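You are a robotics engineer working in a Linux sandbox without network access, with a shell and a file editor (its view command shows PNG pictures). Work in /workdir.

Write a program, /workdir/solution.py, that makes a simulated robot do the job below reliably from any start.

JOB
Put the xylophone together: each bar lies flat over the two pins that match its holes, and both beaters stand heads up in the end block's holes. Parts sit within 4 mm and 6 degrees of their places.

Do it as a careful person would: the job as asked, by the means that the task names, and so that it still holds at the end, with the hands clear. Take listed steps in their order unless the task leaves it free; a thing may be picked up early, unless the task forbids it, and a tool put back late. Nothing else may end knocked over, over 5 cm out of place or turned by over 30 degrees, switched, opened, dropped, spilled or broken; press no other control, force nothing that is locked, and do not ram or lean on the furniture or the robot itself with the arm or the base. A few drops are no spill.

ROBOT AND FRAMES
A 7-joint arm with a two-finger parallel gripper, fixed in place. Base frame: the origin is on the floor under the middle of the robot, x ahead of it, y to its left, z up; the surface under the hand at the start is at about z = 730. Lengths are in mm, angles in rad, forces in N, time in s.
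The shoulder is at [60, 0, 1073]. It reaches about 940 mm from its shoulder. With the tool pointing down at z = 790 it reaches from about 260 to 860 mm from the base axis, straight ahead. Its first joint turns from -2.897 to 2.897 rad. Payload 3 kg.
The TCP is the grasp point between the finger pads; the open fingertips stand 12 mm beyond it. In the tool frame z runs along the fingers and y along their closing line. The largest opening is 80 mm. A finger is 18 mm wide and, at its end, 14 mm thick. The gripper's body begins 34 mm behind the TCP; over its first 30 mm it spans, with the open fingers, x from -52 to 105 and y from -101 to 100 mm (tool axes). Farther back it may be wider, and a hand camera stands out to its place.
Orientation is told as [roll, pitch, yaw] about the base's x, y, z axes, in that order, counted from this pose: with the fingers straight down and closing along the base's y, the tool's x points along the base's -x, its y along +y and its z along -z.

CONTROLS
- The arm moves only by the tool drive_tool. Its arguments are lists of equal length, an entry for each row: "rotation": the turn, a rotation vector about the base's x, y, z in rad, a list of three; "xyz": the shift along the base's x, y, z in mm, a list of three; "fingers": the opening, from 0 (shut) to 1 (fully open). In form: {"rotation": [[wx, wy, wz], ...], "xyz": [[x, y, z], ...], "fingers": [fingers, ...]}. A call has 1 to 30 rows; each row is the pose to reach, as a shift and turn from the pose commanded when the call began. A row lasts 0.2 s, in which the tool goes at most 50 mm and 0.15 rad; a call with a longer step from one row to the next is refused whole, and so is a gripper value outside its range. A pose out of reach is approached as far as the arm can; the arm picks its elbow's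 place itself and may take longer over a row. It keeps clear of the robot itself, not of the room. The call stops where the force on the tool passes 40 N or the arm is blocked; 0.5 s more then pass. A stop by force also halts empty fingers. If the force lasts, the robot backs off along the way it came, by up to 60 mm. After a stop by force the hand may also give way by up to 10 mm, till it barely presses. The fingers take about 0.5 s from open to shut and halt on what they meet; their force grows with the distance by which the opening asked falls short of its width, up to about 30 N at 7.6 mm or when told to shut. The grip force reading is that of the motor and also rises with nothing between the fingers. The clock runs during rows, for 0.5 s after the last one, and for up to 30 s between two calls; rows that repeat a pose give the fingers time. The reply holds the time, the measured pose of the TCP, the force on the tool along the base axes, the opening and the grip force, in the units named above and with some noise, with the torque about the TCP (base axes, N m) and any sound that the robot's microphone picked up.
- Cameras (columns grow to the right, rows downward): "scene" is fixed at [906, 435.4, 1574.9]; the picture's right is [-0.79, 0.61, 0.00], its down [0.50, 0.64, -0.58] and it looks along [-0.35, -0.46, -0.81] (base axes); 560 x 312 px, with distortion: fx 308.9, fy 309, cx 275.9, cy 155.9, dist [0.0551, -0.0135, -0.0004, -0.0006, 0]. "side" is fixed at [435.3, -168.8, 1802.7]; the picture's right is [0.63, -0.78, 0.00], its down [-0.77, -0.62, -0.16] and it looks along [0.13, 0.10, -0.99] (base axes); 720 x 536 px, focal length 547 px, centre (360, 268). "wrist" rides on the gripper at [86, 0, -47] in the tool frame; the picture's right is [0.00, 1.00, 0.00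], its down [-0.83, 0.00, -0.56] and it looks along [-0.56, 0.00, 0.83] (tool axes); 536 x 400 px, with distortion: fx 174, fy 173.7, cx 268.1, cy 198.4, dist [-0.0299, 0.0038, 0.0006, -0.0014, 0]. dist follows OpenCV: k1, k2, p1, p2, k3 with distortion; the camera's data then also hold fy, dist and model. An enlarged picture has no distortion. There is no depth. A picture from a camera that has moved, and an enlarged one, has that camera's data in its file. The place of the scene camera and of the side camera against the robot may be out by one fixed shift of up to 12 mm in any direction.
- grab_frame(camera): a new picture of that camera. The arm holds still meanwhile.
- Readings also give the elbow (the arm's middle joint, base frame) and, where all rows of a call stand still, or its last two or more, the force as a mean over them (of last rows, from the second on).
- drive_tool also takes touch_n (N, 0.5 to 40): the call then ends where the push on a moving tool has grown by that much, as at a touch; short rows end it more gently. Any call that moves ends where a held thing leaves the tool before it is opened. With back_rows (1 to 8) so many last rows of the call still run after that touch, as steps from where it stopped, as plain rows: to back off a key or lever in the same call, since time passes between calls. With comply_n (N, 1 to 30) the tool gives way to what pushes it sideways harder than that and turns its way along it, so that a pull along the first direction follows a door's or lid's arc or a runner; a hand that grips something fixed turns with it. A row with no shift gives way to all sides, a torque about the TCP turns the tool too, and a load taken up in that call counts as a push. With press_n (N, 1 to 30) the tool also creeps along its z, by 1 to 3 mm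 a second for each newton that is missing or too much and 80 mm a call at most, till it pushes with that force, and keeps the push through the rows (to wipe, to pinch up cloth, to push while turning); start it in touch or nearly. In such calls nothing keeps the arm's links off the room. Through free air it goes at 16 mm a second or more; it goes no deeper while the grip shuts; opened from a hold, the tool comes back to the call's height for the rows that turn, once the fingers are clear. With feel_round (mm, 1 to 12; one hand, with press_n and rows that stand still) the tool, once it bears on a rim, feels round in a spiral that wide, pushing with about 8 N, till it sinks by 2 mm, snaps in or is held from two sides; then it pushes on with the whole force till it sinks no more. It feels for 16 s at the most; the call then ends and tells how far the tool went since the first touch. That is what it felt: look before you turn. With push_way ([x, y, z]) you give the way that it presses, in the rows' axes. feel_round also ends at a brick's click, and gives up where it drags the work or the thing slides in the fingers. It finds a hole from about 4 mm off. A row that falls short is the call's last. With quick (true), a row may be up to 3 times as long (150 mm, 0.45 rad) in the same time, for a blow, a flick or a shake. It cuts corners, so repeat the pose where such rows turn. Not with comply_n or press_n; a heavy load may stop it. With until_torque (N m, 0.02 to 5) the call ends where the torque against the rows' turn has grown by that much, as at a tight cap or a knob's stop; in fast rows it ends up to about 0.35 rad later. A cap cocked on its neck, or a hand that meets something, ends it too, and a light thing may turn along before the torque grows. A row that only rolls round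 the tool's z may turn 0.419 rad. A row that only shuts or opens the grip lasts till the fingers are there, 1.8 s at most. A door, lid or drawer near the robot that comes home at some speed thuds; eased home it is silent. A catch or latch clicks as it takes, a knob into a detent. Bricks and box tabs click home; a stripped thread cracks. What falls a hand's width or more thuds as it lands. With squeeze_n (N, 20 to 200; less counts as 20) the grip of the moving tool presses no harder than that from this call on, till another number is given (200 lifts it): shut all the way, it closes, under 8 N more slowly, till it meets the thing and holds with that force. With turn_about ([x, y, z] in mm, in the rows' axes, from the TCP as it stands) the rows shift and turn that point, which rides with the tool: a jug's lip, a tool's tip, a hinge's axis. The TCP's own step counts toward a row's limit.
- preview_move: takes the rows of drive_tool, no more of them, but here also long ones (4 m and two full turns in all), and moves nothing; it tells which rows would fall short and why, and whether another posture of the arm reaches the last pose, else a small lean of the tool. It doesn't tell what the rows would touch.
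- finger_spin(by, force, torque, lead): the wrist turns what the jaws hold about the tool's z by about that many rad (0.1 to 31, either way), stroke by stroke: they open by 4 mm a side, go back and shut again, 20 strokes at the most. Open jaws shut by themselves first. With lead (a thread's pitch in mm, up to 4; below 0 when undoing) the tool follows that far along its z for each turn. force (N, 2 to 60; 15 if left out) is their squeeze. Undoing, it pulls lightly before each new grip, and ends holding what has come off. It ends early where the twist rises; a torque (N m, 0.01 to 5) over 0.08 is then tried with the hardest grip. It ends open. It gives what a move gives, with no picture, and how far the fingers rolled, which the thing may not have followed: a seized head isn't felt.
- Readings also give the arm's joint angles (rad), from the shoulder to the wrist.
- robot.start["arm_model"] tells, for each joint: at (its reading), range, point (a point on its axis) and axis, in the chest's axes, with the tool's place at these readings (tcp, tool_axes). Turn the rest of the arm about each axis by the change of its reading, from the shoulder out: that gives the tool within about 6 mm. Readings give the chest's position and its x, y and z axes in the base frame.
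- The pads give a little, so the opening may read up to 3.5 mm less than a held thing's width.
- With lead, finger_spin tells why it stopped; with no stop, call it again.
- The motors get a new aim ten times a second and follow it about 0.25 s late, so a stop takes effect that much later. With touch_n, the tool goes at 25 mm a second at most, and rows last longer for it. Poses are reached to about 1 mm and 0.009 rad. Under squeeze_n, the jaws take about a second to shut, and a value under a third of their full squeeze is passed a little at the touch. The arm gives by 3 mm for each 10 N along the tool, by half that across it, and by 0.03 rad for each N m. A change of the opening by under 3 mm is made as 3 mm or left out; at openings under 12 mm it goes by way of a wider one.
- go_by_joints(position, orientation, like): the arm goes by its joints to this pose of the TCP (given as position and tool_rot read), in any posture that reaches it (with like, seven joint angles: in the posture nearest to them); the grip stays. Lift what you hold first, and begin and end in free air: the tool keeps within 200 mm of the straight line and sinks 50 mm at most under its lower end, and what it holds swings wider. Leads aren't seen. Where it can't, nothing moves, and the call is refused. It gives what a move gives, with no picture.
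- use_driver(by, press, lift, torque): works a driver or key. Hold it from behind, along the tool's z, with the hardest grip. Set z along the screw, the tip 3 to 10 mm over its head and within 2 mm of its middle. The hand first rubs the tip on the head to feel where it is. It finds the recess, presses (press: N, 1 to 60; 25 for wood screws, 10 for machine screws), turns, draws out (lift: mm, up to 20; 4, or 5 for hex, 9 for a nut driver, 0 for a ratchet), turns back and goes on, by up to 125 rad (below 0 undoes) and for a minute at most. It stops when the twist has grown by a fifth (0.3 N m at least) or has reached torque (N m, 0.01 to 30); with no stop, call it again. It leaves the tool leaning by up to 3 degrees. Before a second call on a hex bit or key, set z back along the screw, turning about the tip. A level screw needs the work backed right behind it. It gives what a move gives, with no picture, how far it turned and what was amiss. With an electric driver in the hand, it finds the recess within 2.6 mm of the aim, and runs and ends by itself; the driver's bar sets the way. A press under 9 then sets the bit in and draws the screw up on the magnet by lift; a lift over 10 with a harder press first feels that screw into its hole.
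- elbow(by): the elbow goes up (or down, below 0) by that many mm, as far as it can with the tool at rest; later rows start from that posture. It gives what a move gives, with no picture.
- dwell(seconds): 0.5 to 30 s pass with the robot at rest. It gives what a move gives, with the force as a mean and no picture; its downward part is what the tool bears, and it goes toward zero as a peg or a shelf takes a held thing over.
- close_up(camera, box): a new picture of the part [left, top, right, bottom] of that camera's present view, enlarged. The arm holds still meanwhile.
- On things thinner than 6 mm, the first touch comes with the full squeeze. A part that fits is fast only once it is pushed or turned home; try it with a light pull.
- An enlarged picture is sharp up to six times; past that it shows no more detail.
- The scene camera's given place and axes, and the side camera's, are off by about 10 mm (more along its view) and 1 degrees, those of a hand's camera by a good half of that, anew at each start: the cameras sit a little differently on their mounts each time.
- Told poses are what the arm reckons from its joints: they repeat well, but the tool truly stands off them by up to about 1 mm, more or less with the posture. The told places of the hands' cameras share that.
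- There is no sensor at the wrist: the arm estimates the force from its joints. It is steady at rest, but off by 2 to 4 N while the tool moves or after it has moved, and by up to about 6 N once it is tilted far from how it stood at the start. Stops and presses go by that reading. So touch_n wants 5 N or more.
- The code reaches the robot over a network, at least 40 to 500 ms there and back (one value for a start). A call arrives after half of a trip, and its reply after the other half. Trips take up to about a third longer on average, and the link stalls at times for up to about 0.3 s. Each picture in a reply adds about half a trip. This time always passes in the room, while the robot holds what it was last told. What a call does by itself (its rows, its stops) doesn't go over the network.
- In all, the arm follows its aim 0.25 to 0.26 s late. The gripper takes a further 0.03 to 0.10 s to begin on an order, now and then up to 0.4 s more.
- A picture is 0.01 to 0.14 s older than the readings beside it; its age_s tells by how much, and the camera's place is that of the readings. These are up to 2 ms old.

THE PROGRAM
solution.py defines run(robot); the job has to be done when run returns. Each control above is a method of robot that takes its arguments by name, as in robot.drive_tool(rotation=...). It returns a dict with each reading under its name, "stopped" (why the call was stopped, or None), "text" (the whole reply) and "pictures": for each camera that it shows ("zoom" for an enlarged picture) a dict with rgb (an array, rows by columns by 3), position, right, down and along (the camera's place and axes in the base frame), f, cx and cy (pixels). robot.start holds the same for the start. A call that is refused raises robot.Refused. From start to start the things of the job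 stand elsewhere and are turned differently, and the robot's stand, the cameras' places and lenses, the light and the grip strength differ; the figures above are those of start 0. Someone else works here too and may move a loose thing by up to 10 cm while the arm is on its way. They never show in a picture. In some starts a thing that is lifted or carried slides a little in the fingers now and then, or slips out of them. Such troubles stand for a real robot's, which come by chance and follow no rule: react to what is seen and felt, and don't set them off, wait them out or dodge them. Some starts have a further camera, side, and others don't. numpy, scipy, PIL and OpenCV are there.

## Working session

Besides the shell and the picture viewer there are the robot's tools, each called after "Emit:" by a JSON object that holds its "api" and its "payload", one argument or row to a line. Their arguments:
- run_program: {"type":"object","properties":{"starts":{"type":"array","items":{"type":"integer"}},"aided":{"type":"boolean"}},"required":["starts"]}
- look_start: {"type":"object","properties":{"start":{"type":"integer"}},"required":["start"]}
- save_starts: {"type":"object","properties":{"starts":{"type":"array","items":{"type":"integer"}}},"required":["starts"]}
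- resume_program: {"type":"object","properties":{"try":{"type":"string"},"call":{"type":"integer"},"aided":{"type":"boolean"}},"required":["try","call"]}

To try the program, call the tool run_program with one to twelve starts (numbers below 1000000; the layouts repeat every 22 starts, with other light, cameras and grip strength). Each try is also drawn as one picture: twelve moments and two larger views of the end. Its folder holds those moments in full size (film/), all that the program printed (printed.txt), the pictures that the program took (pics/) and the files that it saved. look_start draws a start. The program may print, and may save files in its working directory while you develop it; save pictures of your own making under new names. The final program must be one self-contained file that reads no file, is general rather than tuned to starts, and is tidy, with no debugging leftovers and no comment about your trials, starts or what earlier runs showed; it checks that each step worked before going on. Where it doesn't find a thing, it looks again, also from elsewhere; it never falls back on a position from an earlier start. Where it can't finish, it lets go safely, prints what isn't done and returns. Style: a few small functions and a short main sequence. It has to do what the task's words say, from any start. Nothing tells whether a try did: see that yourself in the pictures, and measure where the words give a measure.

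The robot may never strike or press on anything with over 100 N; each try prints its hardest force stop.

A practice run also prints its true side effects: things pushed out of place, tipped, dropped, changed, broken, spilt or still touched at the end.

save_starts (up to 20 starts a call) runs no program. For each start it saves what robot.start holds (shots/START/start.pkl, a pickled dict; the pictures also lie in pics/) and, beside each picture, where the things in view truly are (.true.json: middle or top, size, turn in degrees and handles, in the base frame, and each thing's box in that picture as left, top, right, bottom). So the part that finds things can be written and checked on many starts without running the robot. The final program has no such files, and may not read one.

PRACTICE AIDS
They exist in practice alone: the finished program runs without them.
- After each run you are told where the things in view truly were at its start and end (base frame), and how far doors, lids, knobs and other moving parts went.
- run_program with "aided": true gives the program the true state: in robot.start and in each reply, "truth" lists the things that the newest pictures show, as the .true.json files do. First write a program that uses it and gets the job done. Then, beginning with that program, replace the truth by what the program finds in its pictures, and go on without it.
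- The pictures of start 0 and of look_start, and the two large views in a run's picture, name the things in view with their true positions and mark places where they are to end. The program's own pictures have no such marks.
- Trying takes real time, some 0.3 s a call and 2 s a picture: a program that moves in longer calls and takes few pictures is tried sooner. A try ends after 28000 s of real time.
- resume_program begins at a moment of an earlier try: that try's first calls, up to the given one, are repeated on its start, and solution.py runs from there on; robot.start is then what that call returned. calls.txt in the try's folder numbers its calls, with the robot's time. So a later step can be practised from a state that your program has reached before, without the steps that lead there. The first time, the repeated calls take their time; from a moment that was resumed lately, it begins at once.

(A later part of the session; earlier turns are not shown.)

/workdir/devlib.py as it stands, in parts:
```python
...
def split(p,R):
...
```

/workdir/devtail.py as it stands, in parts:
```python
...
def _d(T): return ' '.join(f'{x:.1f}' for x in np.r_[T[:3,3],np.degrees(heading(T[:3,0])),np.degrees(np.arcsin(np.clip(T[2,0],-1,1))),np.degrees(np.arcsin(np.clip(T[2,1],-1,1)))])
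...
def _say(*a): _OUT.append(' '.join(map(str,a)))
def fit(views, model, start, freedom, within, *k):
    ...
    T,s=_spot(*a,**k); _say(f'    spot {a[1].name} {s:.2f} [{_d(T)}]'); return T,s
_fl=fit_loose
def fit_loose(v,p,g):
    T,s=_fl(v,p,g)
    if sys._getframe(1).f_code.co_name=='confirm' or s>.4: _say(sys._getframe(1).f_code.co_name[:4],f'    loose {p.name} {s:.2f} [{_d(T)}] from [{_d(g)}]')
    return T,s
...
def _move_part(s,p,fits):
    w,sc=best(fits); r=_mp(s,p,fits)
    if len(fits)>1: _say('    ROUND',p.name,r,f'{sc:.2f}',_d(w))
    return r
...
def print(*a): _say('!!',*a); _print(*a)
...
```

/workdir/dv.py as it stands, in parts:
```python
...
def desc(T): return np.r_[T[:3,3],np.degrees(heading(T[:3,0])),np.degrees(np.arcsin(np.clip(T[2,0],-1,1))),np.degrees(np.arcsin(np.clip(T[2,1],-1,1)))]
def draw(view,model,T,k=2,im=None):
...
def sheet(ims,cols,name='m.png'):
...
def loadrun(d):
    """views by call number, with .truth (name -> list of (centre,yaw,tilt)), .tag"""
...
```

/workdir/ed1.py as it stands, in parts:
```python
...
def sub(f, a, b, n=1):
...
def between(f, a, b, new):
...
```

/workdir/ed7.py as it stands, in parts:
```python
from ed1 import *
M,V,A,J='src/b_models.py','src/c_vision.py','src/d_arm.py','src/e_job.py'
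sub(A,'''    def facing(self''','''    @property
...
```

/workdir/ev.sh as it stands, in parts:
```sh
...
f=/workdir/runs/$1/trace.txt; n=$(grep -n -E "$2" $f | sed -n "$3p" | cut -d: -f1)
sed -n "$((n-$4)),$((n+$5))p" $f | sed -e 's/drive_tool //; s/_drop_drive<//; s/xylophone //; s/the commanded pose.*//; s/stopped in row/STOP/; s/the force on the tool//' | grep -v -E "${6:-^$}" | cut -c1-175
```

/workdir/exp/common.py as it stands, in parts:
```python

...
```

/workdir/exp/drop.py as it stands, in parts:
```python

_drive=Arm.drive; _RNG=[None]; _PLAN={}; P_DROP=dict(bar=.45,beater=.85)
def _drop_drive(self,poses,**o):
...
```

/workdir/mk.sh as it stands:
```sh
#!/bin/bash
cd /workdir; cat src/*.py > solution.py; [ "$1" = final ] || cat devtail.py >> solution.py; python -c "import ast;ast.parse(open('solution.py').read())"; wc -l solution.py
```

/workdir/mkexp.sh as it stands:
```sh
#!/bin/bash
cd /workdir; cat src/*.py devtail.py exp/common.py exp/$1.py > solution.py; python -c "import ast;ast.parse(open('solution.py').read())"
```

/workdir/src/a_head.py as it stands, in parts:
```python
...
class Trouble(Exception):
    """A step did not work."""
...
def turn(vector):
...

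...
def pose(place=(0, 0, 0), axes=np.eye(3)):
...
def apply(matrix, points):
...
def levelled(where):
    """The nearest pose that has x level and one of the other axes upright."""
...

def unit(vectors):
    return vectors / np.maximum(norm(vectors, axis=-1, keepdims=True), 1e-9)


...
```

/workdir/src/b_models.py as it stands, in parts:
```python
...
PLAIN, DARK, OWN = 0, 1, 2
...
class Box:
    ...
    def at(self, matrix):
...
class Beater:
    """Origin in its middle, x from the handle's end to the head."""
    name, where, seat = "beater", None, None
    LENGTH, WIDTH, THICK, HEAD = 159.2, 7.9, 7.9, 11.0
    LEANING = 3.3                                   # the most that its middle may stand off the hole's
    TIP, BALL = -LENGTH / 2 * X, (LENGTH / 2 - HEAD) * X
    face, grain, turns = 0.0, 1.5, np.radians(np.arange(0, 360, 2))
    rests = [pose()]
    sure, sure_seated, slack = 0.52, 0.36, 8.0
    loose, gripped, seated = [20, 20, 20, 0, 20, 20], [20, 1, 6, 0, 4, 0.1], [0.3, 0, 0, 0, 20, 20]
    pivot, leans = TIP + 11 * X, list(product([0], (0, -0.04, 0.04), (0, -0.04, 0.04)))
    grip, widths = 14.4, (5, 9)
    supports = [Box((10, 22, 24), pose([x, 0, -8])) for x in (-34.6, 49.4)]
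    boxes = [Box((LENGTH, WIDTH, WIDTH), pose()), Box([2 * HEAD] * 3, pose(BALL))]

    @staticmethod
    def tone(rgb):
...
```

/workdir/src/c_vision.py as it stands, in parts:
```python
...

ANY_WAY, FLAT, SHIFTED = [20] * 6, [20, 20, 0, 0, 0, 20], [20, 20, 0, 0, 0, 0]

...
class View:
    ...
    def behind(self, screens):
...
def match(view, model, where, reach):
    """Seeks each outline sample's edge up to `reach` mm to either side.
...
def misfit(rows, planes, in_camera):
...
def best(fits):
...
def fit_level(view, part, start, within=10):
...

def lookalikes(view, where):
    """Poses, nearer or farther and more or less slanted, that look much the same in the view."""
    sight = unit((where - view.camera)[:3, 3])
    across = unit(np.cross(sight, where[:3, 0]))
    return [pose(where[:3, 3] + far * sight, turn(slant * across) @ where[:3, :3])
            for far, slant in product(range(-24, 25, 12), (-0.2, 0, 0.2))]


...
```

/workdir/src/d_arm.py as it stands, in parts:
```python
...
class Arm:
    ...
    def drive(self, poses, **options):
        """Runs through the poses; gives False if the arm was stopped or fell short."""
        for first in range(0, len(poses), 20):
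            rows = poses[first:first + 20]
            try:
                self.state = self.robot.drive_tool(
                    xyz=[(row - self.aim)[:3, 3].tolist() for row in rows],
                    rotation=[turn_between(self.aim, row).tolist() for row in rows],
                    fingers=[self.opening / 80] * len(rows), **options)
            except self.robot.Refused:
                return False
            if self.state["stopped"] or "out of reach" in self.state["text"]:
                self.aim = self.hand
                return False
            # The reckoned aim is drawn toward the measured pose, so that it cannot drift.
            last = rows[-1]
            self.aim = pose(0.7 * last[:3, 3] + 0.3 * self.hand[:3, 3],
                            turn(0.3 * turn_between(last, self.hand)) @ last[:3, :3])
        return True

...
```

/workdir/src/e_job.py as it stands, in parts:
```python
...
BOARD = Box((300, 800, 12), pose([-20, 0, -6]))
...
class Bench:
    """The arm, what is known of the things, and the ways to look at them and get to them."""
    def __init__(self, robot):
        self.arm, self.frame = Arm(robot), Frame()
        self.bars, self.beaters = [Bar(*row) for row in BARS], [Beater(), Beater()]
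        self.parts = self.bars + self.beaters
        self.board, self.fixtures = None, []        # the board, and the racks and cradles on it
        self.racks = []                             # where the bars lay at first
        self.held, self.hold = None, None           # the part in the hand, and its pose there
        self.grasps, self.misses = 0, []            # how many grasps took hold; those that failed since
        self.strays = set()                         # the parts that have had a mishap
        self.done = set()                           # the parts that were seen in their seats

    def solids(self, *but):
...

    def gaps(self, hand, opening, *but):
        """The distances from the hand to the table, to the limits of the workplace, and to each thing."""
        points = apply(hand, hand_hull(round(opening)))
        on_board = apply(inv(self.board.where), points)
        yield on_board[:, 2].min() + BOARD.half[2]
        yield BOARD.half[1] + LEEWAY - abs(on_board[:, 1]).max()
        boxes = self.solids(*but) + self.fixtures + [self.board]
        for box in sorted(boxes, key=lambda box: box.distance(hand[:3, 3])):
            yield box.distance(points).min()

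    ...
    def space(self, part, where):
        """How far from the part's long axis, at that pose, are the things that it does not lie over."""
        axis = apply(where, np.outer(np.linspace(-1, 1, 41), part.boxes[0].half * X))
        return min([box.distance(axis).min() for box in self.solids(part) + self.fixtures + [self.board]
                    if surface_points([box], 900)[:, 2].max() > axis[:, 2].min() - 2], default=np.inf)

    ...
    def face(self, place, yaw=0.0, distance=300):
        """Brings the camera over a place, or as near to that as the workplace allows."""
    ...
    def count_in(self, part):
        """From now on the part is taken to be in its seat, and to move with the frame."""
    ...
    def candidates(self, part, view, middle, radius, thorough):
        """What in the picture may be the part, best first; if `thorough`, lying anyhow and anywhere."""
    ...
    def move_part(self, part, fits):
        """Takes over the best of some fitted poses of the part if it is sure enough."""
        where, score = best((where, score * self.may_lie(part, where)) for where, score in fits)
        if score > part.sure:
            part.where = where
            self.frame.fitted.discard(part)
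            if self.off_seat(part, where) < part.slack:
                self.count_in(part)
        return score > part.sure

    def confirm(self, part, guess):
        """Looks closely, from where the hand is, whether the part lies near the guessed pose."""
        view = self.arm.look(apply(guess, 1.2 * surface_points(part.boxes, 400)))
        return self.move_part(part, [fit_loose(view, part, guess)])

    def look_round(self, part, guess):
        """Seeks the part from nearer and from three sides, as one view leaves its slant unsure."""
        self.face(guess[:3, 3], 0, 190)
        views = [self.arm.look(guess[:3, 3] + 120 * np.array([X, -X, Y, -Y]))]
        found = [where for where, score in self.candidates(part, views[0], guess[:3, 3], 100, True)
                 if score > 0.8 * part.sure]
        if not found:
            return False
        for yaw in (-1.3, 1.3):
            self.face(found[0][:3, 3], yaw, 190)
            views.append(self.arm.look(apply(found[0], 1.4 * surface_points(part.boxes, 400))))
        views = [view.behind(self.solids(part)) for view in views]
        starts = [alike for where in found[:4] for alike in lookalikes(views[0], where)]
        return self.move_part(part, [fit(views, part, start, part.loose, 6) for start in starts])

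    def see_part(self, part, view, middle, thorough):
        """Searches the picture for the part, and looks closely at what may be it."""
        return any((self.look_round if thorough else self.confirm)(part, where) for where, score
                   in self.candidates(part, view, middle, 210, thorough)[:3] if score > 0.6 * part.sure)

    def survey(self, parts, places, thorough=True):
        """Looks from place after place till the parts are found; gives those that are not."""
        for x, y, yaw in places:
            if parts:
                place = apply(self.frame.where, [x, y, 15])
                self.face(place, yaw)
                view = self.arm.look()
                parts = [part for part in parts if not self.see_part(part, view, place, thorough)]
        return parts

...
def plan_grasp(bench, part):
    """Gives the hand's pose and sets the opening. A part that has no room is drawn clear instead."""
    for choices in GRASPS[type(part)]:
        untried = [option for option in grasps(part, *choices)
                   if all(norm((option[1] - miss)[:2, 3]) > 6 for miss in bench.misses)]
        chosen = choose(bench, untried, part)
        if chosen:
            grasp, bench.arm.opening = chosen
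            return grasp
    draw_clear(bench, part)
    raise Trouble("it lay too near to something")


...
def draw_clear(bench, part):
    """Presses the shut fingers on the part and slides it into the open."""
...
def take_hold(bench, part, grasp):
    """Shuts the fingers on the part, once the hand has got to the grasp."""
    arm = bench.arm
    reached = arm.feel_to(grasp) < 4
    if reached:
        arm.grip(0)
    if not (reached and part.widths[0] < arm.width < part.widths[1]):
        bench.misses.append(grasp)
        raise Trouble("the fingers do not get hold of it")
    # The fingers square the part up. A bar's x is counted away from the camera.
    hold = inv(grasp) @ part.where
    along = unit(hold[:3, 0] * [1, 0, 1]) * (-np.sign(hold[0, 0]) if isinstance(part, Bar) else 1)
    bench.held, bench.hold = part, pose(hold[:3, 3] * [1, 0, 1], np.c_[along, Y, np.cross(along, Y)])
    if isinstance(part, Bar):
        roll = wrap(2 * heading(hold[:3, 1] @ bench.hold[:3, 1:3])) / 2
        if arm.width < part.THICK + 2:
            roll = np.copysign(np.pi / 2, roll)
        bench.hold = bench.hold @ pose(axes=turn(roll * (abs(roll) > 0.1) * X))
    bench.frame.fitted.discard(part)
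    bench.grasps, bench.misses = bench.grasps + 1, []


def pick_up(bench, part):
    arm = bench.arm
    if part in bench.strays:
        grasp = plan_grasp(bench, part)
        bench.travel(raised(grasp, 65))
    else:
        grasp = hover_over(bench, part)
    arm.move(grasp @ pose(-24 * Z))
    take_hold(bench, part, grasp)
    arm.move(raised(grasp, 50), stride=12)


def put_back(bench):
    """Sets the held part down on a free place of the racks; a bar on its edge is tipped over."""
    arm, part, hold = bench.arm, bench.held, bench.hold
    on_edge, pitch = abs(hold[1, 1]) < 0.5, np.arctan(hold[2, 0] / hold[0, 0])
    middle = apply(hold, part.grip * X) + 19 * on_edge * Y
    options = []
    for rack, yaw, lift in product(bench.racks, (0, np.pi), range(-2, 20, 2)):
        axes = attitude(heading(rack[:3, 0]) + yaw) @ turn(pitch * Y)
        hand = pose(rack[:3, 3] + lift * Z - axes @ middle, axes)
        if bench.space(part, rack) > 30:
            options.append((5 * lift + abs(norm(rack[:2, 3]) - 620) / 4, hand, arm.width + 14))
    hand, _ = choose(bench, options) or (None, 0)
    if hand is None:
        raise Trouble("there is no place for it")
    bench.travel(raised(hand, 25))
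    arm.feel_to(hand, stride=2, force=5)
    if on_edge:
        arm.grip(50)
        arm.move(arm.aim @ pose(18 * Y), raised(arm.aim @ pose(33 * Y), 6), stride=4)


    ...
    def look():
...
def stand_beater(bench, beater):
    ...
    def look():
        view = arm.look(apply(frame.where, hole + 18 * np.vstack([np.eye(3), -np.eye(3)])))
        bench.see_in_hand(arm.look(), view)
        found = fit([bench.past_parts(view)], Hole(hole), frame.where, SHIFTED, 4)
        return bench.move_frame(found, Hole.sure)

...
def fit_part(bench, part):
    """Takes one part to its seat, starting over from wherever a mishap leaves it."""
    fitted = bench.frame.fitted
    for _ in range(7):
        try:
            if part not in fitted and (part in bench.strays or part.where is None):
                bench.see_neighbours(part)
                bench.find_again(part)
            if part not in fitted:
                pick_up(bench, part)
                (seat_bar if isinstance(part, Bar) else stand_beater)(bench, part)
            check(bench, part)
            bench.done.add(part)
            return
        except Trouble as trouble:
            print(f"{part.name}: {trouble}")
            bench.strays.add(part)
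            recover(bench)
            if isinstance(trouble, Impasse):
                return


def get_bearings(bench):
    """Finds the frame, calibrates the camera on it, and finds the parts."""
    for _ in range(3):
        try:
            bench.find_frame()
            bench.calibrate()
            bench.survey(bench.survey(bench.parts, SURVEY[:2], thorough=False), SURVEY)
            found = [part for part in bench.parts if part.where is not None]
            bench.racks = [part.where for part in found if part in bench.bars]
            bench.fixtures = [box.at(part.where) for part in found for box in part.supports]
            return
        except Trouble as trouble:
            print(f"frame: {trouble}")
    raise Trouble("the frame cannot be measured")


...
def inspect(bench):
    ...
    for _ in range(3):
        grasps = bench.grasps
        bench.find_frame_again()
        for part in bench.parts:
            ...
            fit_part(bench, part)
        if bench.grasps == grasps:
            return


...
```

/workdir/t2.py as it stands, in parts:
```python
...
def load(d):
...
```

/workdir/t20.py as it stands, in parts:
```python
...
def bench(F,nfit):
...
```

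```bash
cd /workdir && cat ed1.py | head -20; cat > ed8.py <<'E'
from ed1 import sub, between
J='src/e_job.py'; C='src/c_vision.py'; B='src/b_models.py'
between(C,'def fit_loose(','def lookalikes(','')
sub(J,'''        return self.move_part(part, [fit_loose(view, part, guess)])''','''        return self.move_part(part, [fit_level(view, part, guess, within) for within in (10, 4)])''')
sub(J,'''"""Looks closely, from where the hand is, whether the part lies near the guessed pose."""''','''"""Looks closely, from where the hand is, whether the part lies level near the guess."""''')
between(J,'    def look_round(','    def see_part(','''    def look_round(self, part, guess):
        """Seeks the part from nearer and from three sides, as one view leaves its slant unsure."""
        views, starts, place = [], [], guess[:3, 3]
        for yaw in (0, -1.3, 1.3):
            self.face(place, yaw, 190)
            view = self.arm.look(around(place, 120))
            found = [where for where, score in self.candidates(part, view, place, 100, True)
                     if score > 0.7 * part.sure]
            if found and not views:
                place = found[0][:3, 3]
            elif not views:
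                return False
            views.append(view.behind(self.solids(part)))
            starts += [alike for where in found[:2] for alike in lookalikes(view, where)]
        return self.move_part(part, [fit(views, part, start, part.loose, 6) for start in starts])

''')
sub(J,'''                view = self.arm.look()
                parts = [''','''                view = self.arm.look(around(place, 200))
                parts = [''')
sub(J,'''apply(frame.where, hole + 18 * np.vstack([np.eye(3), -np.eye(3)])))''','''apply(frame.where, hole + 18 * np.vstack([np.eye(3), -np.eye(3)])))''')
sub('src/a_head.py','''def unit(vectors):''','''def around(place, radius):
    return place + radius * np.array([X, Y, -X, -Y])


def unit(vectors):''')
# homes
sub(J,'''        self.board, self.fixtures = None, []        # the board, and the racks and cradles on it
        self.racks = []                             # where the bars lay at first
''','''        self.board = None
        self.homes = {}                             # where the parts lay before they were taken
''')
sub(J,'''        self.grasps, self.misses = 0, []            # how many grasps took hold; those that failed since
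''','''        self.taken, self.misses = [], []            # the parts as grasped; grasps that failed since
''')
sub(J,'''    def gaps(self, hand, opening, *but):''','''    def obstacles(self, *but):
        supports = [box.at(home) for part, home in self.homes.items() for box in part.supports]
        return self.solids(*but) + supports + [self.board]

    def gaps(self, hand, opening, *but):''')
sub(J,'''        boxes = self.solids(*but) + self.fixtures + [self.board]
        for box in sorted(boxes, key''','''        for box in sorted(self.obstacles(*but), key''')
sub(J,'''self.solids(part) + self.fixtures + [self.board]''','''self.obstacles(part)''')
sub(J,'''                self.count_in(part)
        return score > part.sure''','''                self.count_in(part)
            elif part not in self.taken:
                self.homes[part] = levelled(where)
        return score > part.sure''')
sub(J,'''    bench.grasps, bench.misses = bench.grasps + 1, []''','''    bench.taken, bench.misses = bench.taken + [part], []''')
sub(J,'''    for rack, yaw, lift in product(bench.racks, (0, np.pi), range(-2, 20, 2)):''','''    racks = [home for owner, home in bench.homes.items() if owner in bench.bars]
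    for rack, yaw, lift in product(racks, (0, np.pi), range(-2, 20, 2)):''')
between(J,'            found = [part for part in bench.parts if part.where is not None]','            return\n        except Trouble as trouble:\n            print(f"frame','')
sub(J,'''        grasps = bench.grasps
''','''        grasps = len(bench.taken)
''')
sub(J,'''        if bench.grasps == grasps:''','''        if len(bench.taken) == grasps:''')
sub(J,'''    draw_clear(bench, part)
    raise Trouble("it lay too near to something")''','''    if part in bench.strays:
        draw_clear(bench, part)
    raise Trouble("it lies too near to something")''')
sub(J,'''"""Gives the hand's pose and sets the opening. A part that has no room is drawn clear instead."""''','''"""Gives the hand's pose and sets the opening. A stray that has no room is drawn clear."""''')
sub(B,'sure, sure_seated, slack = 0.52, 0.36, 8.0','sure, sure_seated, slack = 0.55, 0.36, 8.0')
D='devtail.py'
between(D,'_fl=fit_loose','_solve=','')
sub(D,"    if len(fits)>1: _say('    ROUND',p.name,r,f'{sc:.2f}',_d(w))","    _say('    ROUND' if len(fits)>2 else '    CONF',p.name,r,f'{sc:.2f}',_d(w))")
E
python ed8.py && ./mk.sh && sed -n '/^def get_bearings/,/^def share/p' src/e_job.py
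cat > t27.py <<'E'
from dv import *
class R: start=pickle.load(open('shots/0/start.pkl','rb'))
# level-only confirm on logged confirm views
bad=0;n=0
for d in sorted(glob.glob('runs/026_*')):
    V,tags,m,F=loadrun(d); tr=open(d+'/trace.txt').read()
    b=Bench(R); b.frame.where=F; P={p.name:p for p in b.parts}; out=[]
    for k,name,sc,w,g in re.findall(r'^(\d+) look confirm.*\nconf +loose (.*?) (\d\.\d+) \[(.*?)\] from \[(.*?)\]',tr,re.M):
        g=list(map(float,g.split())); w=np.array(list(map(float,w.split()))); G=pose(g[:3],turn(np.radians(g[3])*Z))
        W,s=best(fit_level(V[int(k)],P[name],G,r) for r in (10,4)); n+=1
        if abs(s-float(sc))>.06 or norm(W[:3,3]-w[:3])>1.5: print(d,k,name,sc,w,'->',round(s,2),desc(W))
print(n)
V,tags,m,F=loadrun('runs/026_start50')
b=Bench(R); b.frame.where=F; b.board=BOARD.at(F); p=b.beaters[0]; it=iter((39,41,44))
b.face=lambda *a:None; b.arm.look=lambda *a:V[next(it)]
t=time.time(); print(b.look_round(p,pose([412.8,776.4,763])),desc(p.where),time.time()-t)
E
python t27.py
```

```text
import re
def sub(f, a, b, n=1):
    s=open(f).read(); assert s.count(a)>=1, (f,a); assert n!=1 or s.count(a)==1,(f,a,s.count(a)); open(f,'w').write(s.replace(a,b))
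def between(f, a, b, new):
    s=open(f).read(); i=s.index(a); j=s.index(b,i) if b else len(s); open(f,'w').write(s[:i]+new+s[j:])
1461 solution.py
def get_bearings(bench):
    """Finds the frame, calibrates the camera on it, and finds the parts."""
    for _ in range(3):
        try:
            bench.find_frame()
            bench.calibrate()
            bench.survey(bench.survey(bench.parts, SURVEY[:2], thorough=False), SURVEY)
            return
        except Trouble as trouble:
            print(f"frame: {trouble}")
    raise Trouble("the frame cannot be measured")


def share_out_holes(bench):
runs/026_start119 32 purple bar 1.00 [686.9 228.9 754.7 135.1   1.   -5.2] -> 0.69 [686.62 228.61 754.65 134.98   0.     0.  ]
runs/026_start119 34 green bar 0.94 [640.6 182.2 755.1 135.    0.3   1.2] -> 0.78 [640.62 182.3  754.94 135.03   0.     0.  ]
runs/026_start37 29 beater 0.47 [704.  238.2 804.9  41.4 -37.8 -10.6] -> 0.27 [732.02 206.73 762.57  79.12   0.     0.  ]
runs/026_start37 34 green bar 1.00 [ 481.7 -375.9  755.4   89.9   -0.3    3.7] -> 0.89 [ 481.98 -375.87  755.21   89.87    0.      0.  ]
runs/026_start39 33 green bar 0.99 [ 532.1 -324.4  755.9   90.3   -0.4    4.2] -> 0.79 [ 532.49 -324.44  755.82   90.27    0.      0.  ]
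runs/026_start40 29 beater 0.12 [600.4 173.4 871.5  94.7   5.9  -0.2] -> 0.25 [614.39 130.92 818.88  91.51   0.     0.  ]
runs/026_start40 30 beater 0.46 [754.1 338.8 802.4  41.7 -37.6 -10.3] -> 0.28 [781.01 307.51 760.87  78.77   0.     0.  ]
runs/026_start40 35 green bar 1.00 [ 531.5 -275.   755.9   90.1   -0.2    4.3] -> 0.75 [ 531.85 -275.04  755.74   90.01    0.      0.  ]
runs/026_start41 27 orange bar 0.40 [660.5 460.7 765.    4.9  -9.4 -22.6] -> 0.37 [665.51 463.79 761.47   0.02   0.     0.  ]
runs/026_start41 32 purple bar 1.00 [ 547.2 -274.9  754.5   90.1    0.5   -6. ] -> 0.81 [ 546.79 -274.86  754.16   89.93    0.      0.  ]
runs/026_start42 29 beater 0.25 [601.7 109.9 869.1  95.2   8.2  -0.3] -> 0.27 [609.56  91.56 841.1   91.63   0.     0.  ]
runs/026_start50 25 blue bar 1.00 [224.2 597.6 755.2 134.9   0.4   4. ] -> 0.87 [224.38 597.75 754.84 134.99   0.     0.  ]
runs/026_start50 35 beater 0.33 [587.6 351.4 840.  -45.2  19.2   0.8] -> 0.25 [563.01 398.32 761.45 -36.62   0.     0.  ]
runs/026_start73 31 beater 0.40 [369.7 769.2 797.8  93.  -32.6  -6.3] -> 0.26 [404.94 769.95 760.75 123.8    0.     0.  ]
166
True [415.2  776.19 762.07 134.83  -0.07   0.  ] 20.21152687072754
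```

```bash
cd /workdir && cat > t28.py <<'E'
from dv import *
ims=[]
for d,k,name,g in (('026_start119',32,'purple bar',[686.62,228.61,754.65,134.98]),('026_start40',35,'green bar',[531.85,-275.04,755.74,90.01])):
    V,tags,m,F=loadrun('runs/'+d); p=[b for b in BARL if b.name==name][0]
    W,s=fit_level(V[k],p,pose(g[:3],turn(np.radians(g[3])*Z)),4); ims.append(draw(V[k],p,W,1.5)[130:470])
    rows,pl,ok=match(V[k],p,W,1.5); e=misfit(rows,pl,inv(V[k].camera)@W)
    for key in sorted({tuple(np.round(r[6:9],1)) for r in rows if r[9]==OWN}):
        mk=(np.round(rows[:,6:9],1)==key).all(1)&(rows[:,9]==OWN); print(np.array(key),mk.sum(),ok[mk].mean().round(2),np.median(e[mk]).round(2))
sheet(ims,1)
E
python t28.py
```

```text
[-0.7  0.   0.7] 8 1.0 -0.04
[-0.7  0.7  0. ] 4 1.0 -0.69
[ 0.  -0.7  0.7] 39 1.0 -0.09
[ 0.   0.7 -0.7] 39 1.0 1.23
[0.7 0.  0.7] 8 1.0 0.1
[0.7 0.7 0. ] 4 1.0 0.1
[-0.7 -0.7  0. ] 4 1.0 0.01
[-0.7  0.   0.7] 8 1.0 -0.12
[ 0.  -0.7 -0.7] 47 1.0 -0.77
[0.  0.7 0.7] 47 1.0 0.1
[ 0.7 -0.7  0. ] 4 1.0 -0.03
[0.7 0.  0.7] 8 1.0 0.07
```

View /workdir/m.png

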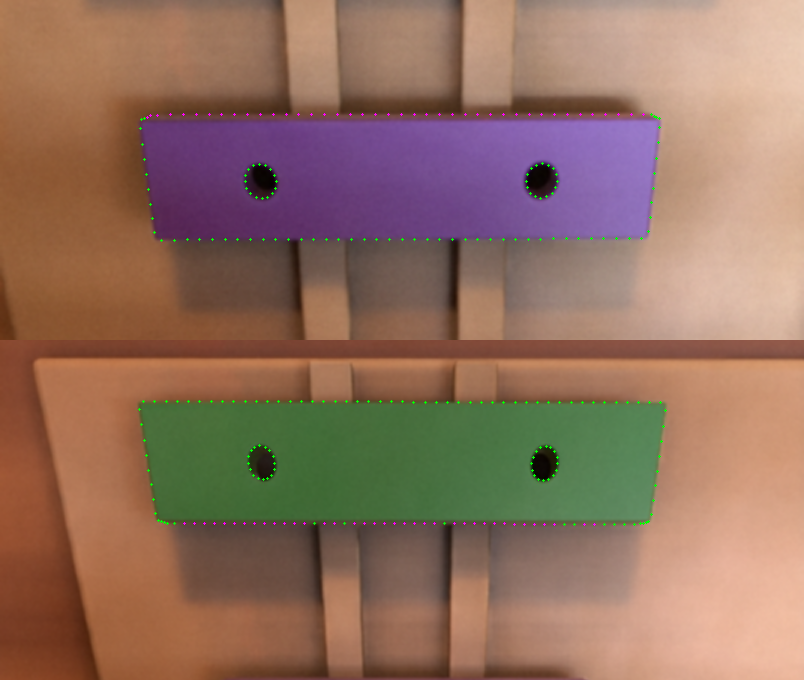

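```bash
cd /workdir && cat > ed9.py <<'E'
from ed1 import sub, between
J='src/e_job.py'; C='src/c_vision.py'
sub(J,'''        return self.move_part(part, [fit_level(view, part, guess, within) for within in (10, 4)])''','''        where, score = best(fit_level(view, part, guess, within) for within in (10, 4))
        # A side that shows as a mere sliver looks like a slight roll.
        return self.move_part(part, [(where, max(score, fit([view], part, where, ROLLED, 2.5)[1]))])''')
sub(C,'''ANY_WAY, FLAT, SHIFTED = [20] * 6, [20, 20, 0, 0, 0, 20], [20, 20, 0, 0, 0, 0]''','''ANY_WAY, ROLLED = [20, 20, 20, 20, 20, 20], [20, 20, 20, 10, 0, 20]
FLAT, SHIFTED = [20, 20, 0, 0, 0, 20], [20, 20, 0, 0, 0, 0]''')
E
python ed9.py; sed -i 's/; n+=1$/; s=max(s,fit([V[int(k)]],P[name],W,ROLLED,2.5)[1]); n+=1/; /^V,tags,m,F=loadrun/,$d' t27.py; python t27.py | grep -v beater
```

```text
runs/026_start119 26 blue bar 0.83 [223.3 598.5 754.8 135.1   0.    0. ] -> 1.0 [223.28 598.52 754.76 135.12   0.     0.  ]
runs/026_start37 25 blue bar 0.87 [483.3 215.6 754.9  89.9   0.    0. ] -> 1.0 [483.32 215.57 754.88  89.93   0.     0.  ]
runs/026_start39 25 blue bar 0.75 [532.  265.6 755.6  90.3   0.    0. ] -> 1.0 [531.95 265.62 755.59  90.29   0.     0.  ]
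runs/026_start40 25 blue bar 0.81 [531.9 315.2 755.8  90.1   0.    0. ] -> 1.0 [531.92 315.17 755.76  90.08   0.     0.  ]
runs/026_start41 25 blue bar 0.83 [481.4 315.1 754.6  90.2   0.    0. ] -> 1.0 [481.39 315.1  754.59  90.16   0.     0.  ]
runs/026_start41 27 orange bar 0.40 [660.5 460.7 765.    4.9  -9.4 -22.6] -> 0.41 [665.51 463.79 761.47   0.02   0.     0.  ]
runs/026_start41 32 purple bar 1.00 [ 547.2 -274.9  754.5   90.1    0.5   -6. ] -> 0.82 [ 546.79 -274.86  754.16   89.93    0.      0.  ]
runs/026_start41 34 green bar 0.81 [ 481.3 -275.1  754.9   90.1    0.     0. ] -> 1.0 [ 481.34 -275.05  754.89   90.06    0.      0.  ]
runs/026_start42 25 blue bar 0.80 [531.9 265.2 754.8  90.2   0.    0. ] -> 1.0 [531.87 265.2  754.82  90.17   0.     0.  ]
runs/026_start42 34 green bar 0.74 [ 531.7 -325.2  755.2   90.1    0.     0. ] -> 1.0 [ 531.71 -325.24  755.24   90.09    0.      0.  ]
runs/026_start50 30 purple bar 0.71 [687.  228.  753.8 134.8   0.    0. ] -> 0.89 [687.03 227.95 753.8  134.75   0.     0.  ]
runs/026_start73 26 blue bar 0.80 [223.6 599.2 755.4 135.1   0.    0. ] -> 1.0 [223.57 599.22 755.35 135.11   0.     0.  ]
runs/026_start73 36 green bar 0.76 [640.8 181.7 755.5 135.1   0.    0. ] -> 1.0 [640.85 181.68 755.53 135.07   0.     0.  ]
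166
```

```bash
cd /workdir && sed -i 's/P_DROP=dict(bar=.45,beater=.85)/P_DROP=dict(bar=.8,beater=.7)/; s/SEED=2/SEED=3/' exp/drop.py && ./mkexp.sh drop
```

```text
(no output)
```

Emit:
{"api": "run_program", "payload": {
  "starts": [1,4,6,21],
  "aided": true
}}

```text
start 1: the program ran to its end; ended at 1054 s after 416 calls; force stops 0; side effects: none; picture: runs/027_start1/film.png
truly, at the start (base frame, mm): red xylophone bar middle [547.0, 265.0, 755.0], turned -90.0 degrees; orange xylophone bar middle [612.0, -325.0, 755.0], turned -90.0 degrees; yellow xylophone bar middle [677.0, 265.0, 755.0], turned -90.0 degrees; green xylophone bar middle [482.0, -325.0, 755.0], turned -90.0 degrees; teal xylophone bar middle [677.0, -325.0, 755.0], turned -90.0 degrees; blue xylophone bar middle [482.0, 265.0, 755.0], turned -90.0 degrees; purple xylophone bar middle [547.0, -325.0, 755.0], turned -90.0 degrees; pink xylophone bar middle [612.0, 265.0, 755.0], turned -90.0 degrees; xylophone beater middle [743.0, 255.0, 762.0], turned 0.0 degrees; xylophone beater middle [743.0, -315.0, 762.0], turned 180.0 degrees; xylophone frame middle [627.0, -30.0, 774.0], turned -90.0 degrees; plywood board middle [607.0, -30.0, 746.0], turned -90.0 degrees
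truly, at the end (base frame, mm): red xylophone bar middle [627.0, 107.0, 788.0], turned 179.0 degrees; orange xylophone bar middle [628.0, 70.0, 788.0], turned 0.0 degrees; yellow xylophone bar middle [627.0, 34.0, 788.0], turned -180.0 degrees; green xylophone bar middle [627.0, -4.0, 788.0], turned -1.0 degrees; teal xylophone bar middle [627.0, -41.0, 788.0], turned 0.0 degrees; blue xylophone bar middle [627.0, -77.0, 788.0], turned -180.0 degrees; purple xylophone bar middle [627.0, -115.0, 788.0], turned 0.0 degrees; pink xylophone bar middle [627.0, -151.0, 788.0], turned -180.0 degrees; xylophone beater middle [657.0, -185.0, 830.0], turned 168.0 degrees; xylophone beater middle [599.0, -185.0, 830.0], turned 34.0 degrees; xylophone frame middle [627.0, -30.0, 774.0], turned -90.0 degrees; plywood board middle [607.0, -30.0, 746.0], turned -90.0 degrees
truly, parts that move: top right linen drawer slides from 0 (shut) to 304 (open) mm: 0 at the start, 0 to 0 on the way, 0 at the end
pink bar: INJECTED drop at [616. 146. 833.]
blue bar: INJECTED drop at [596.  -4. 833.]
blue bar: it is held askew
green bar: INJECTED drop at [628.  -3. 833.]
orange bar: INJECTED drop at [623. -42. 834.]
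purple bar: INJECTED drop at [ 576. -250.  833.]
yellow bar: INJECTED drop at [677. 265. 785.]
red bar: INJECTED drop at [546. 266. 805.]
beater: INJECTED drop at [673.  90. 829.]
beater: INJECTED drop at [ 598. -233.  928.]
beater: it is held askew
the xylophone is together

start 4: the program ran to its end; ended at 1683 s after 645 calls; force stops 0; side effects: none; picture: runs/027_start4/film.png
truly, at the start (base frame, mm): red xylophone bar middle [597.0, 215.0, 755.0], turned -90.0 degrees; orange xylophone bar middle [662.0, -375.0, 755.0], turned -90.0 degrees; yellow xylophone bar middle [727.0, 215.0, 755.0], turned -90.0 degrees; green xylophone bar middle [532.0, -375.0, 755.0], turned -90.0 degrees; teal xylophone bar middle [727.0, -375.0, 755.0], turned -90.0 degrees; blue xylophone bar middle [532.0, 215.0, 755.0], turned -90.0 degrees; purple xylophone bar middle [597.0, -375.0, 755.0], turned -90.0 degrees; pink xylophone bar middle [662.0, 215.0, 755.0], turned -90.0 degrees; xylophone beater middle [793.0, 205.0, 762.0], turned 0.0 degrees; xylophone beater middle [793.0, -365.0, 762.0], turned 180.0 degrees
truly, at the end (base frame, mm): red xylophone bar middle [677.0, 58.0, 788.0], turned 0.0 degrees; orange xylophone bar middle [678.0, 20.0, 788.0], turned 0.0 degrees; yellow xylophone bar middle [678.0, -16.0, 788.0], turned -180.0 degrees; green xylophone bar middle [677.0, -53.0, 788.0], turned 0.0 degrees; teal xylophone bar middle [676.0, -91.0, 788.0], turned 0.0 degrees; blue xylophone bar middle [677.0, -126.0, 788.0], turned -180.0 degrees; purple xylophone bar middle [677.0, -165.0, 788.0], turned 0.0 degrees; pink xylophone bar middle [678.0, -200.0, 788.0], turned 0.0 degrees; xylophone beater middle [706.0,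 -236.0, 830.0], turned -88.0 degrees; xylophone beater middle [650.0, -236.0, 830.0], turned 106.0 degrees; xylophone frame middle [678.0, -79.0, 774.0], turned -90.0 degrees; plywood board middle [657.0, -80.0, 746.0], turned -90.0 degrees; red t-shirt middle [969.0, -367.0, 761.0], its own corners (two of the hem, then the upper outer ends) [[946.0, -396.0, 731.0], [954.0, -333.0, 731.0], [945.0, -280.0, 731.0], [1007.0, -406.0, 731.0]], the middle of its top edge [981.0, -346.0, 788.0], 20% lying open
truly, parts that move: top right linen drawer slides from 0 (shut) to 304 (open) mm: 0 at the start, 0 to 0 on the way, 0 at the end
pink bar: INJECTED drop at [672. -83. 833.]
pink bar: it is held askew
pink bar: it is held askew
blue bar: INJECTED drop at [563. 141. 833.]
green bar: INJECTED drop at [ 552. -330.  833.]
orange bar: INJECTED drop at [ 670. -178.  833.]
purple bar: INJECTED drop at [ 597. -376.  804.]
teal bar: INJECTED drop at [677. -90. 833.]
teal bar: it is not in its seat
teal bar: it is held askew
yellow bar: INJECTED drop at [677. -17. 833.]
yellow bar: it is not in its seat
yellow bar: it is held askew
red bar: INJECTED drop at [677.  56. 833.]
red bar: it is not in its seat
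beater: INJECTED drop at [700. -22. 831.]
beater: it is held askew
beater: INJECTED drop at [ 792. -380.  803.]
the xylophone is together

start 6: the program ran to its end; ended at 1348 s after 519 calls; force stops 0; side effects: none; picture: runs/027_start6/film.png
truly, at the start (base frame, mm): red xylophone bar middle [270.0, 645.0, 755.0], turned -45.0 degrees; orange xylophone bar middle [733.0, 274.0, 755.0], turned -45.0 degrees; yellow xylophone bar middle [362.0, 737.0, 755.0], turned -45.0 degrees; green xylophone bar middle [641.0, 182.0, 755.0], turned -45.0 degrees; teal xylophone bar middle [779.0, 320.0, 755.0], turned -45.0 degrees; blue xylophone bar middle [224.0, 599.0, 755.0], turned -45.0 degrees; purple xylophone bar middle [687.0, 228.0, 755.0], turned -45.0 degrees; pink xylophone bar middle [316.0, 691.0, 755.0], turned -45.0 degrees; xylophone beater middle [416.0, 776.0, 762.0], turned 45.0 degrees; xylophone beater middle [818.0, 373.0, 762.0], turned -135.0 degrees
truly, at the end (base frame, mm): red xylophone bar middle [438.0, 590.0, 788.0], turned -135.0 degrees; orange xylophone bar middle [465.0, 564.0, 788.0], turned 45.0 degrees; yellow xylophone bar middle [491.0, 537.0, 788.0], turned -135.0 degrees; green xylophone bar middle [517.0, 512.0, 788.0], turned -135.0 degrees; teal xylophone bar middle [543.0, 485.0, 788.0], turned 45.0 degrees; blue xylophone bar middle [568.0, 459.0, 788.0], turned -134.0 degrees; purple xylophone bar middle [595.0, 433.0, 788.0], turned 45.0 degrees; pink xylophone bar middle [622.0, 407.0, 788.0], turned -135.0 degrees; xylophone beater middle [628.0, 363.0, 830.0], turned -56.0 degrees; xylophone beater middle [666.0, 402.0, 830.0], turned 65.0 degrees; xylophone frame middle [535.0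, 493.0, 774.0], turned -45.0 degrees; plywood board middle [521.0, 479.0, 746.0], turned -45.0 degrees
truly, parts that move: top right linen drawer slides from 0 (shut) to 304 (open) mm: 0 at the start, 0 to 0 on the way, 0 at the end
pink bar: INJECTED drop at [315. 691. 795.]
green bar: INJECTED drop at [516. 512. 832.]
green bar: it is not in its seat
green bar: it is held askew
green bar: it is held askew
green bar: it is held askew
orange bar: INJECTED drop at [561. 460. 834.]
purple bar: INJECTED drop at [608. 404. 833.]
purple bar: it is held askew
purple bar: stopped in row 7: the held thing left the tool; the commanded pose is now the measured one
teal bar: INJECTED drop at [576. 461. 833.]
teal bar: it is held askew
red bar: INJECTED drop at [271. 644. 815.]
beater: INJECTED drop at [829. 361. 813.]
beater: INJECTED drop at [498. 585. 850.]
the xylophone is together

start 21: the program ran to its end; ended at 2054 s after 728 calls; force stops 0; side effects: none; picture: runs/027_start21/film.png
truly, at the start (base frame, mm): red xylophone bar middle [547.0, 115.0, 755.0], turned -90.0 degrees; orange xylophone bar middle [612.0, -475.0, 755.0], turned -90.0 degrees; yellow xylophone bar middle [677.0, 115.0, 755.0], turned -90.0 degrees; green xylophone bar middle [482.0, -475.0, 755.0], turned -90.0 degrees; teal xylophone bar middle [677.0, -475.0, 755.0], turned -90.0 degrees; blue xylophone bar middle [482.0, 115.0, 755.0], turned -90.0 degrees; purple xylophone bar middle [547.0, -475.0, 755.0], turned -90.0 degrees; pink xylophone bar middle [612.0, 115.0, 755.0], turned -90.0 degrees; xylophone beater middle [743.0, 105.0, 762.0], turned 0.0 degrees; xylophone beater middle [743.0, -465.0, 762.0], turned 180.0 degrees; xylophone frame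 middle [627.0, -180.0, 774.0], turned -90.0 degrees; plywood board middle [607.0, -180.0, 746.0], turned -90.0 degrees
truly, at the end (base frame, mm): red xylophone bar middle [627.0, -42.0, 788.0], turned -180.0 degrees; orange xylophone bar middle [627.0, -79.0, 788.0], turned 180.0 degrees; yellow xylophone bar middle [628.0, -117.0, 788.0], turned -180.0 degrees; green xylophone bar middle [627.0, -153.0, 788.0], turned 0.0 degrees; teal xylophone bar middle [627.0, -189.0, 788.0], turned 0.0 degrees; blue xylophone bar middle [627.0, -228.0, 788.0], turned 180.0 degrees; purple xylophone bar middle [627.0, -264.0, 788.0], turned 0.0 degrees; pink xylophone bar middle [627.0, -301.0, 788.0], turned -180.0 degrees; xylophone beater middle [653.0, -335.0, 830.0], turned -113.0 degrees; xylophone beater middle [600.0, -340.0, 830.0], turned -86.0 degrees; xylophone frame middle [627.0, -180.0, 774.0], turned -90.0 degrees; plywood board middle [607.0, -180.0, 746.0], turned -90.0 degrees; red t-shirt middle [919.0, -467.0, 761.0], its own corners (two of the hem, then the upper outer ends) [[896.0, -496.0, 731.0], [904.0, -432.0, 731.0], [895.0, -380.0, 731.0], [957.0, -506.0, 731.0]], the middle of its top edge [931.0, -445.0, 788.0], 20% lying open
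truly, parts that move: top right linen drawer slides from 0 (shut) to 304 (open) mm: 0 at the start, 0 to 0 on the way, 0 at the end
pink bar: INJECTED drop at [ 627. -301.  834.]
pink bar: it is not in its seat
pink bar: it is held askew
pink bar: it is held askew
pink bar: it is held askew
pink bar: it is held askew
pink bar: it is held askew
blue bar: INJECTED drop at [ 627. -227.  833.]
blue bar: it is not in its seat
blue bar: it is held askew
blue bar: it is held askew
blue bar: it is held askew
orange bar: INJECTED drop at [627. -78. 833.]
orange bar: it is not in its seat
purple bar: INJECTED drop at [ 547. -475.  795.]
teal bar: INJECTED drop at [ 666. -414.  833.]
yellow bar: INJECTED drop at [676. 115. 785.]
red bar: it is held askew
red bar: INJECTED drop at [ 523. -351.  833.]
pink bar: it is held askew
pink bar: it is held askew
pink bar: it is held askew
beater: INJECTED drop at [ 742. -480.  931.]
beater: it is held askew
the xylophone is together
```

```bash
cd /workdir && grep -n -E '!!|GRASP|HOLD|ROUND|TRUE pink|grip<take_hold|put_back' runs/027_start21/trace.txt | sed -e 's/drive_tool //; s/_drop_drive<//; s/ q \[.*\]//; s/xylophone //; s/the force on the tool changed.*//; s/<recover.* t / t /' | cut -c1-130 | sed -n 1,48p
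```

```text
9:       TRUE pink bar [612.0, 115.0, 755.0] -90.0 0
86:    GRASP 0.0 0.0 9.4 180.0 0.0 0.0 lean [0.0, 0.0, -1.0] open 43
88:41 grip<take_hold 3 t 104.3 [611.7, 115.1, 765.4] [-0.1, 0.4, -0.2] w 24.2  
89:    HOLD 0.0 0.0 9.4 180.0 0.0 0.0
94:!! pink bar: INJECTED drop at [ 627. -301.  834.]
100:       TRUE pink bar [624.0, -278.0, 794.0] -177.0 90
126:    ROUND pink bar True 0.97 623.3 -277.9 795.1 3.3 0.1 89.7
127:!! pink bar: it is not in its seat
138:    ROUND pink bar True 0.95 623.2 -277.8 795.1 3.3 0.2 89.7
141:    GRASP 0.0 0.0 15.5 -180.0 -0.0 -90.0 lean [0.0, -0.0, -1.0] open 31
143:82 grip<take_hold 3 t 223.3 [623.7, -277.7, 810.4] [-0.8, 0.1, 0.2] w 12.1  
144:    HOLD 0.0 0.0 15.5 180.0 -0.0 90.0
146:!! pink bar: it is held askew
150:87 feel_to<put_back 14 t 236.0 [630.3, 115.6, 777.4] [-1.6, 0.5, 0.6] w 12.1 stopped in row 11: 
151:88 grip<put_back 3 t 237.6 [630.3, 115.6, 777.4] [-1.1, 0.2, 0.0] w 50.2  
152:89 move<put_back 11 t 240.6 [598.0, 115.0, 783.0] [0.3, -0.6, -1.0] w 50.2  
158:       TRUE pink bar [622.0, 116.0, 761.0] -90.0 90
166:    ROUND pink bar True 0.87 622.0 115.9 761.7 90.0 -0.3 89.0
169:    GRASP 0.0 0.0 15.5 -180.0 0.0 -90.0 lean [0.02, -0.0, -1.0] open 31
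171:105 grip<take_hold 3 t 294.6 [621.9, 115.6, 776.8] [-0.1, 0.0, 0.1] w 12.1  
172:    HOLD 0.0 0.0 15.5 180.0 0.0 90.0
174:!! pink bar: it is held askew
178:110 feel_to<put_back 14 t 305.0 [630.2, 115.2, 777.0] [0.3, -0.7, -0.4] w 12.1 stopped in row 11: 
179:111 grip<put_back 3 t 306.6 [630.2, 115.2, 777.0] [0.6, -0.9, -0.6] w 50.2  
180:112 move<put_back 11 t 309.6 [597.5, 115.3, 782.8] [-0.5, -1.0, 0.7] w 50.2  
186:       TRUE pink bar [622.0, 115.0, 761.0] -90.0 90
194:    ROUND pink bar True 0.89 622.3 115.5 762.1 89.9 -0.3 89.0
197:    GRASP 0.0 0.0 15.5 -180.0 0.0 -90.0 lean [0.02, -0.0, -1.0] open 31
199:128 grip<take_hold 3 t 363.0 [621.6, 115.3, 777.7] [-0.5, -0.4, 0.4] w 12.1  
200:    HOLD 0.0 0.0 15.5 180.0 0.0 90.0
202:!! pink bar: it is held askew
206:133 feel_to<put_back 14 t 373.4 [630.7, 116.1, 777.7] [0.0, -0.5, 0.2] w 12.1 stopped in row 11: 
207:134 grip<put_back 3 t 375.0 [630.7, 116.1, 777.7] [0.1, -0.3, -0.2] w 50.2  
208:135 move<put_back 11 t 378.0 [597.6, 115.5, 783.7] [-0.6, -0.4, -1.1] w 50.2  
214:       TRUE pink bar [623.0, 117.0, 761.0] -90.0 90
222:    ROUND pink bar True 0.87 622.4 116.7 761.7 89.9 -0.2 89.2
225:    GRASP 0.0 0.0 15.5 180.0 0.0 -90.0 lean [0.01, -0.0, -1.0] open 31
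227:151 grip<take_hold 3 t 431.6 [622.5, 116.7, 777.3] [-1.3, -0.8, 1.0] w 12.1  
228:    HOLD 0.0 0.0 15.5 180.0 0.0 90.0
230:!! pink bar: it is held askew
234:156 feel_to<put_back 14 t 442.1 [630.3, 115.5, 777.2] [-0.8, -0.5, 0.7] w 12.1 stopped in row 11: 
235:157 grip<put_back 3 t 443.7 [630.4, 115.5, 777.2] [-0.4, -0.4, 0.1] w 50.2  
236:158 move<put_back 11 t 446.7 [598.0, 115.5, 783.1] [-0.9, -1.1, -1.1] w 50.2  
249:    ROUND pink bar True 0.87 621.5 115.7 761.7 89.9 -0.0 89.3
252:    GRASP -0.0 0.0 15.5 180.0 -0.0 -90.0 lean [0.01, -0.0, -1.0] open 31
254:174 grip<take_hold 3 t 499.3 [621.5, 115.8, 777.5] [-0.1, 1.0, 0.3] w 12.1  
255:    HOLD -0.0 0.0 15.5 180.0 -0.0 90.0
257:!! pink bar: it is held askew
```

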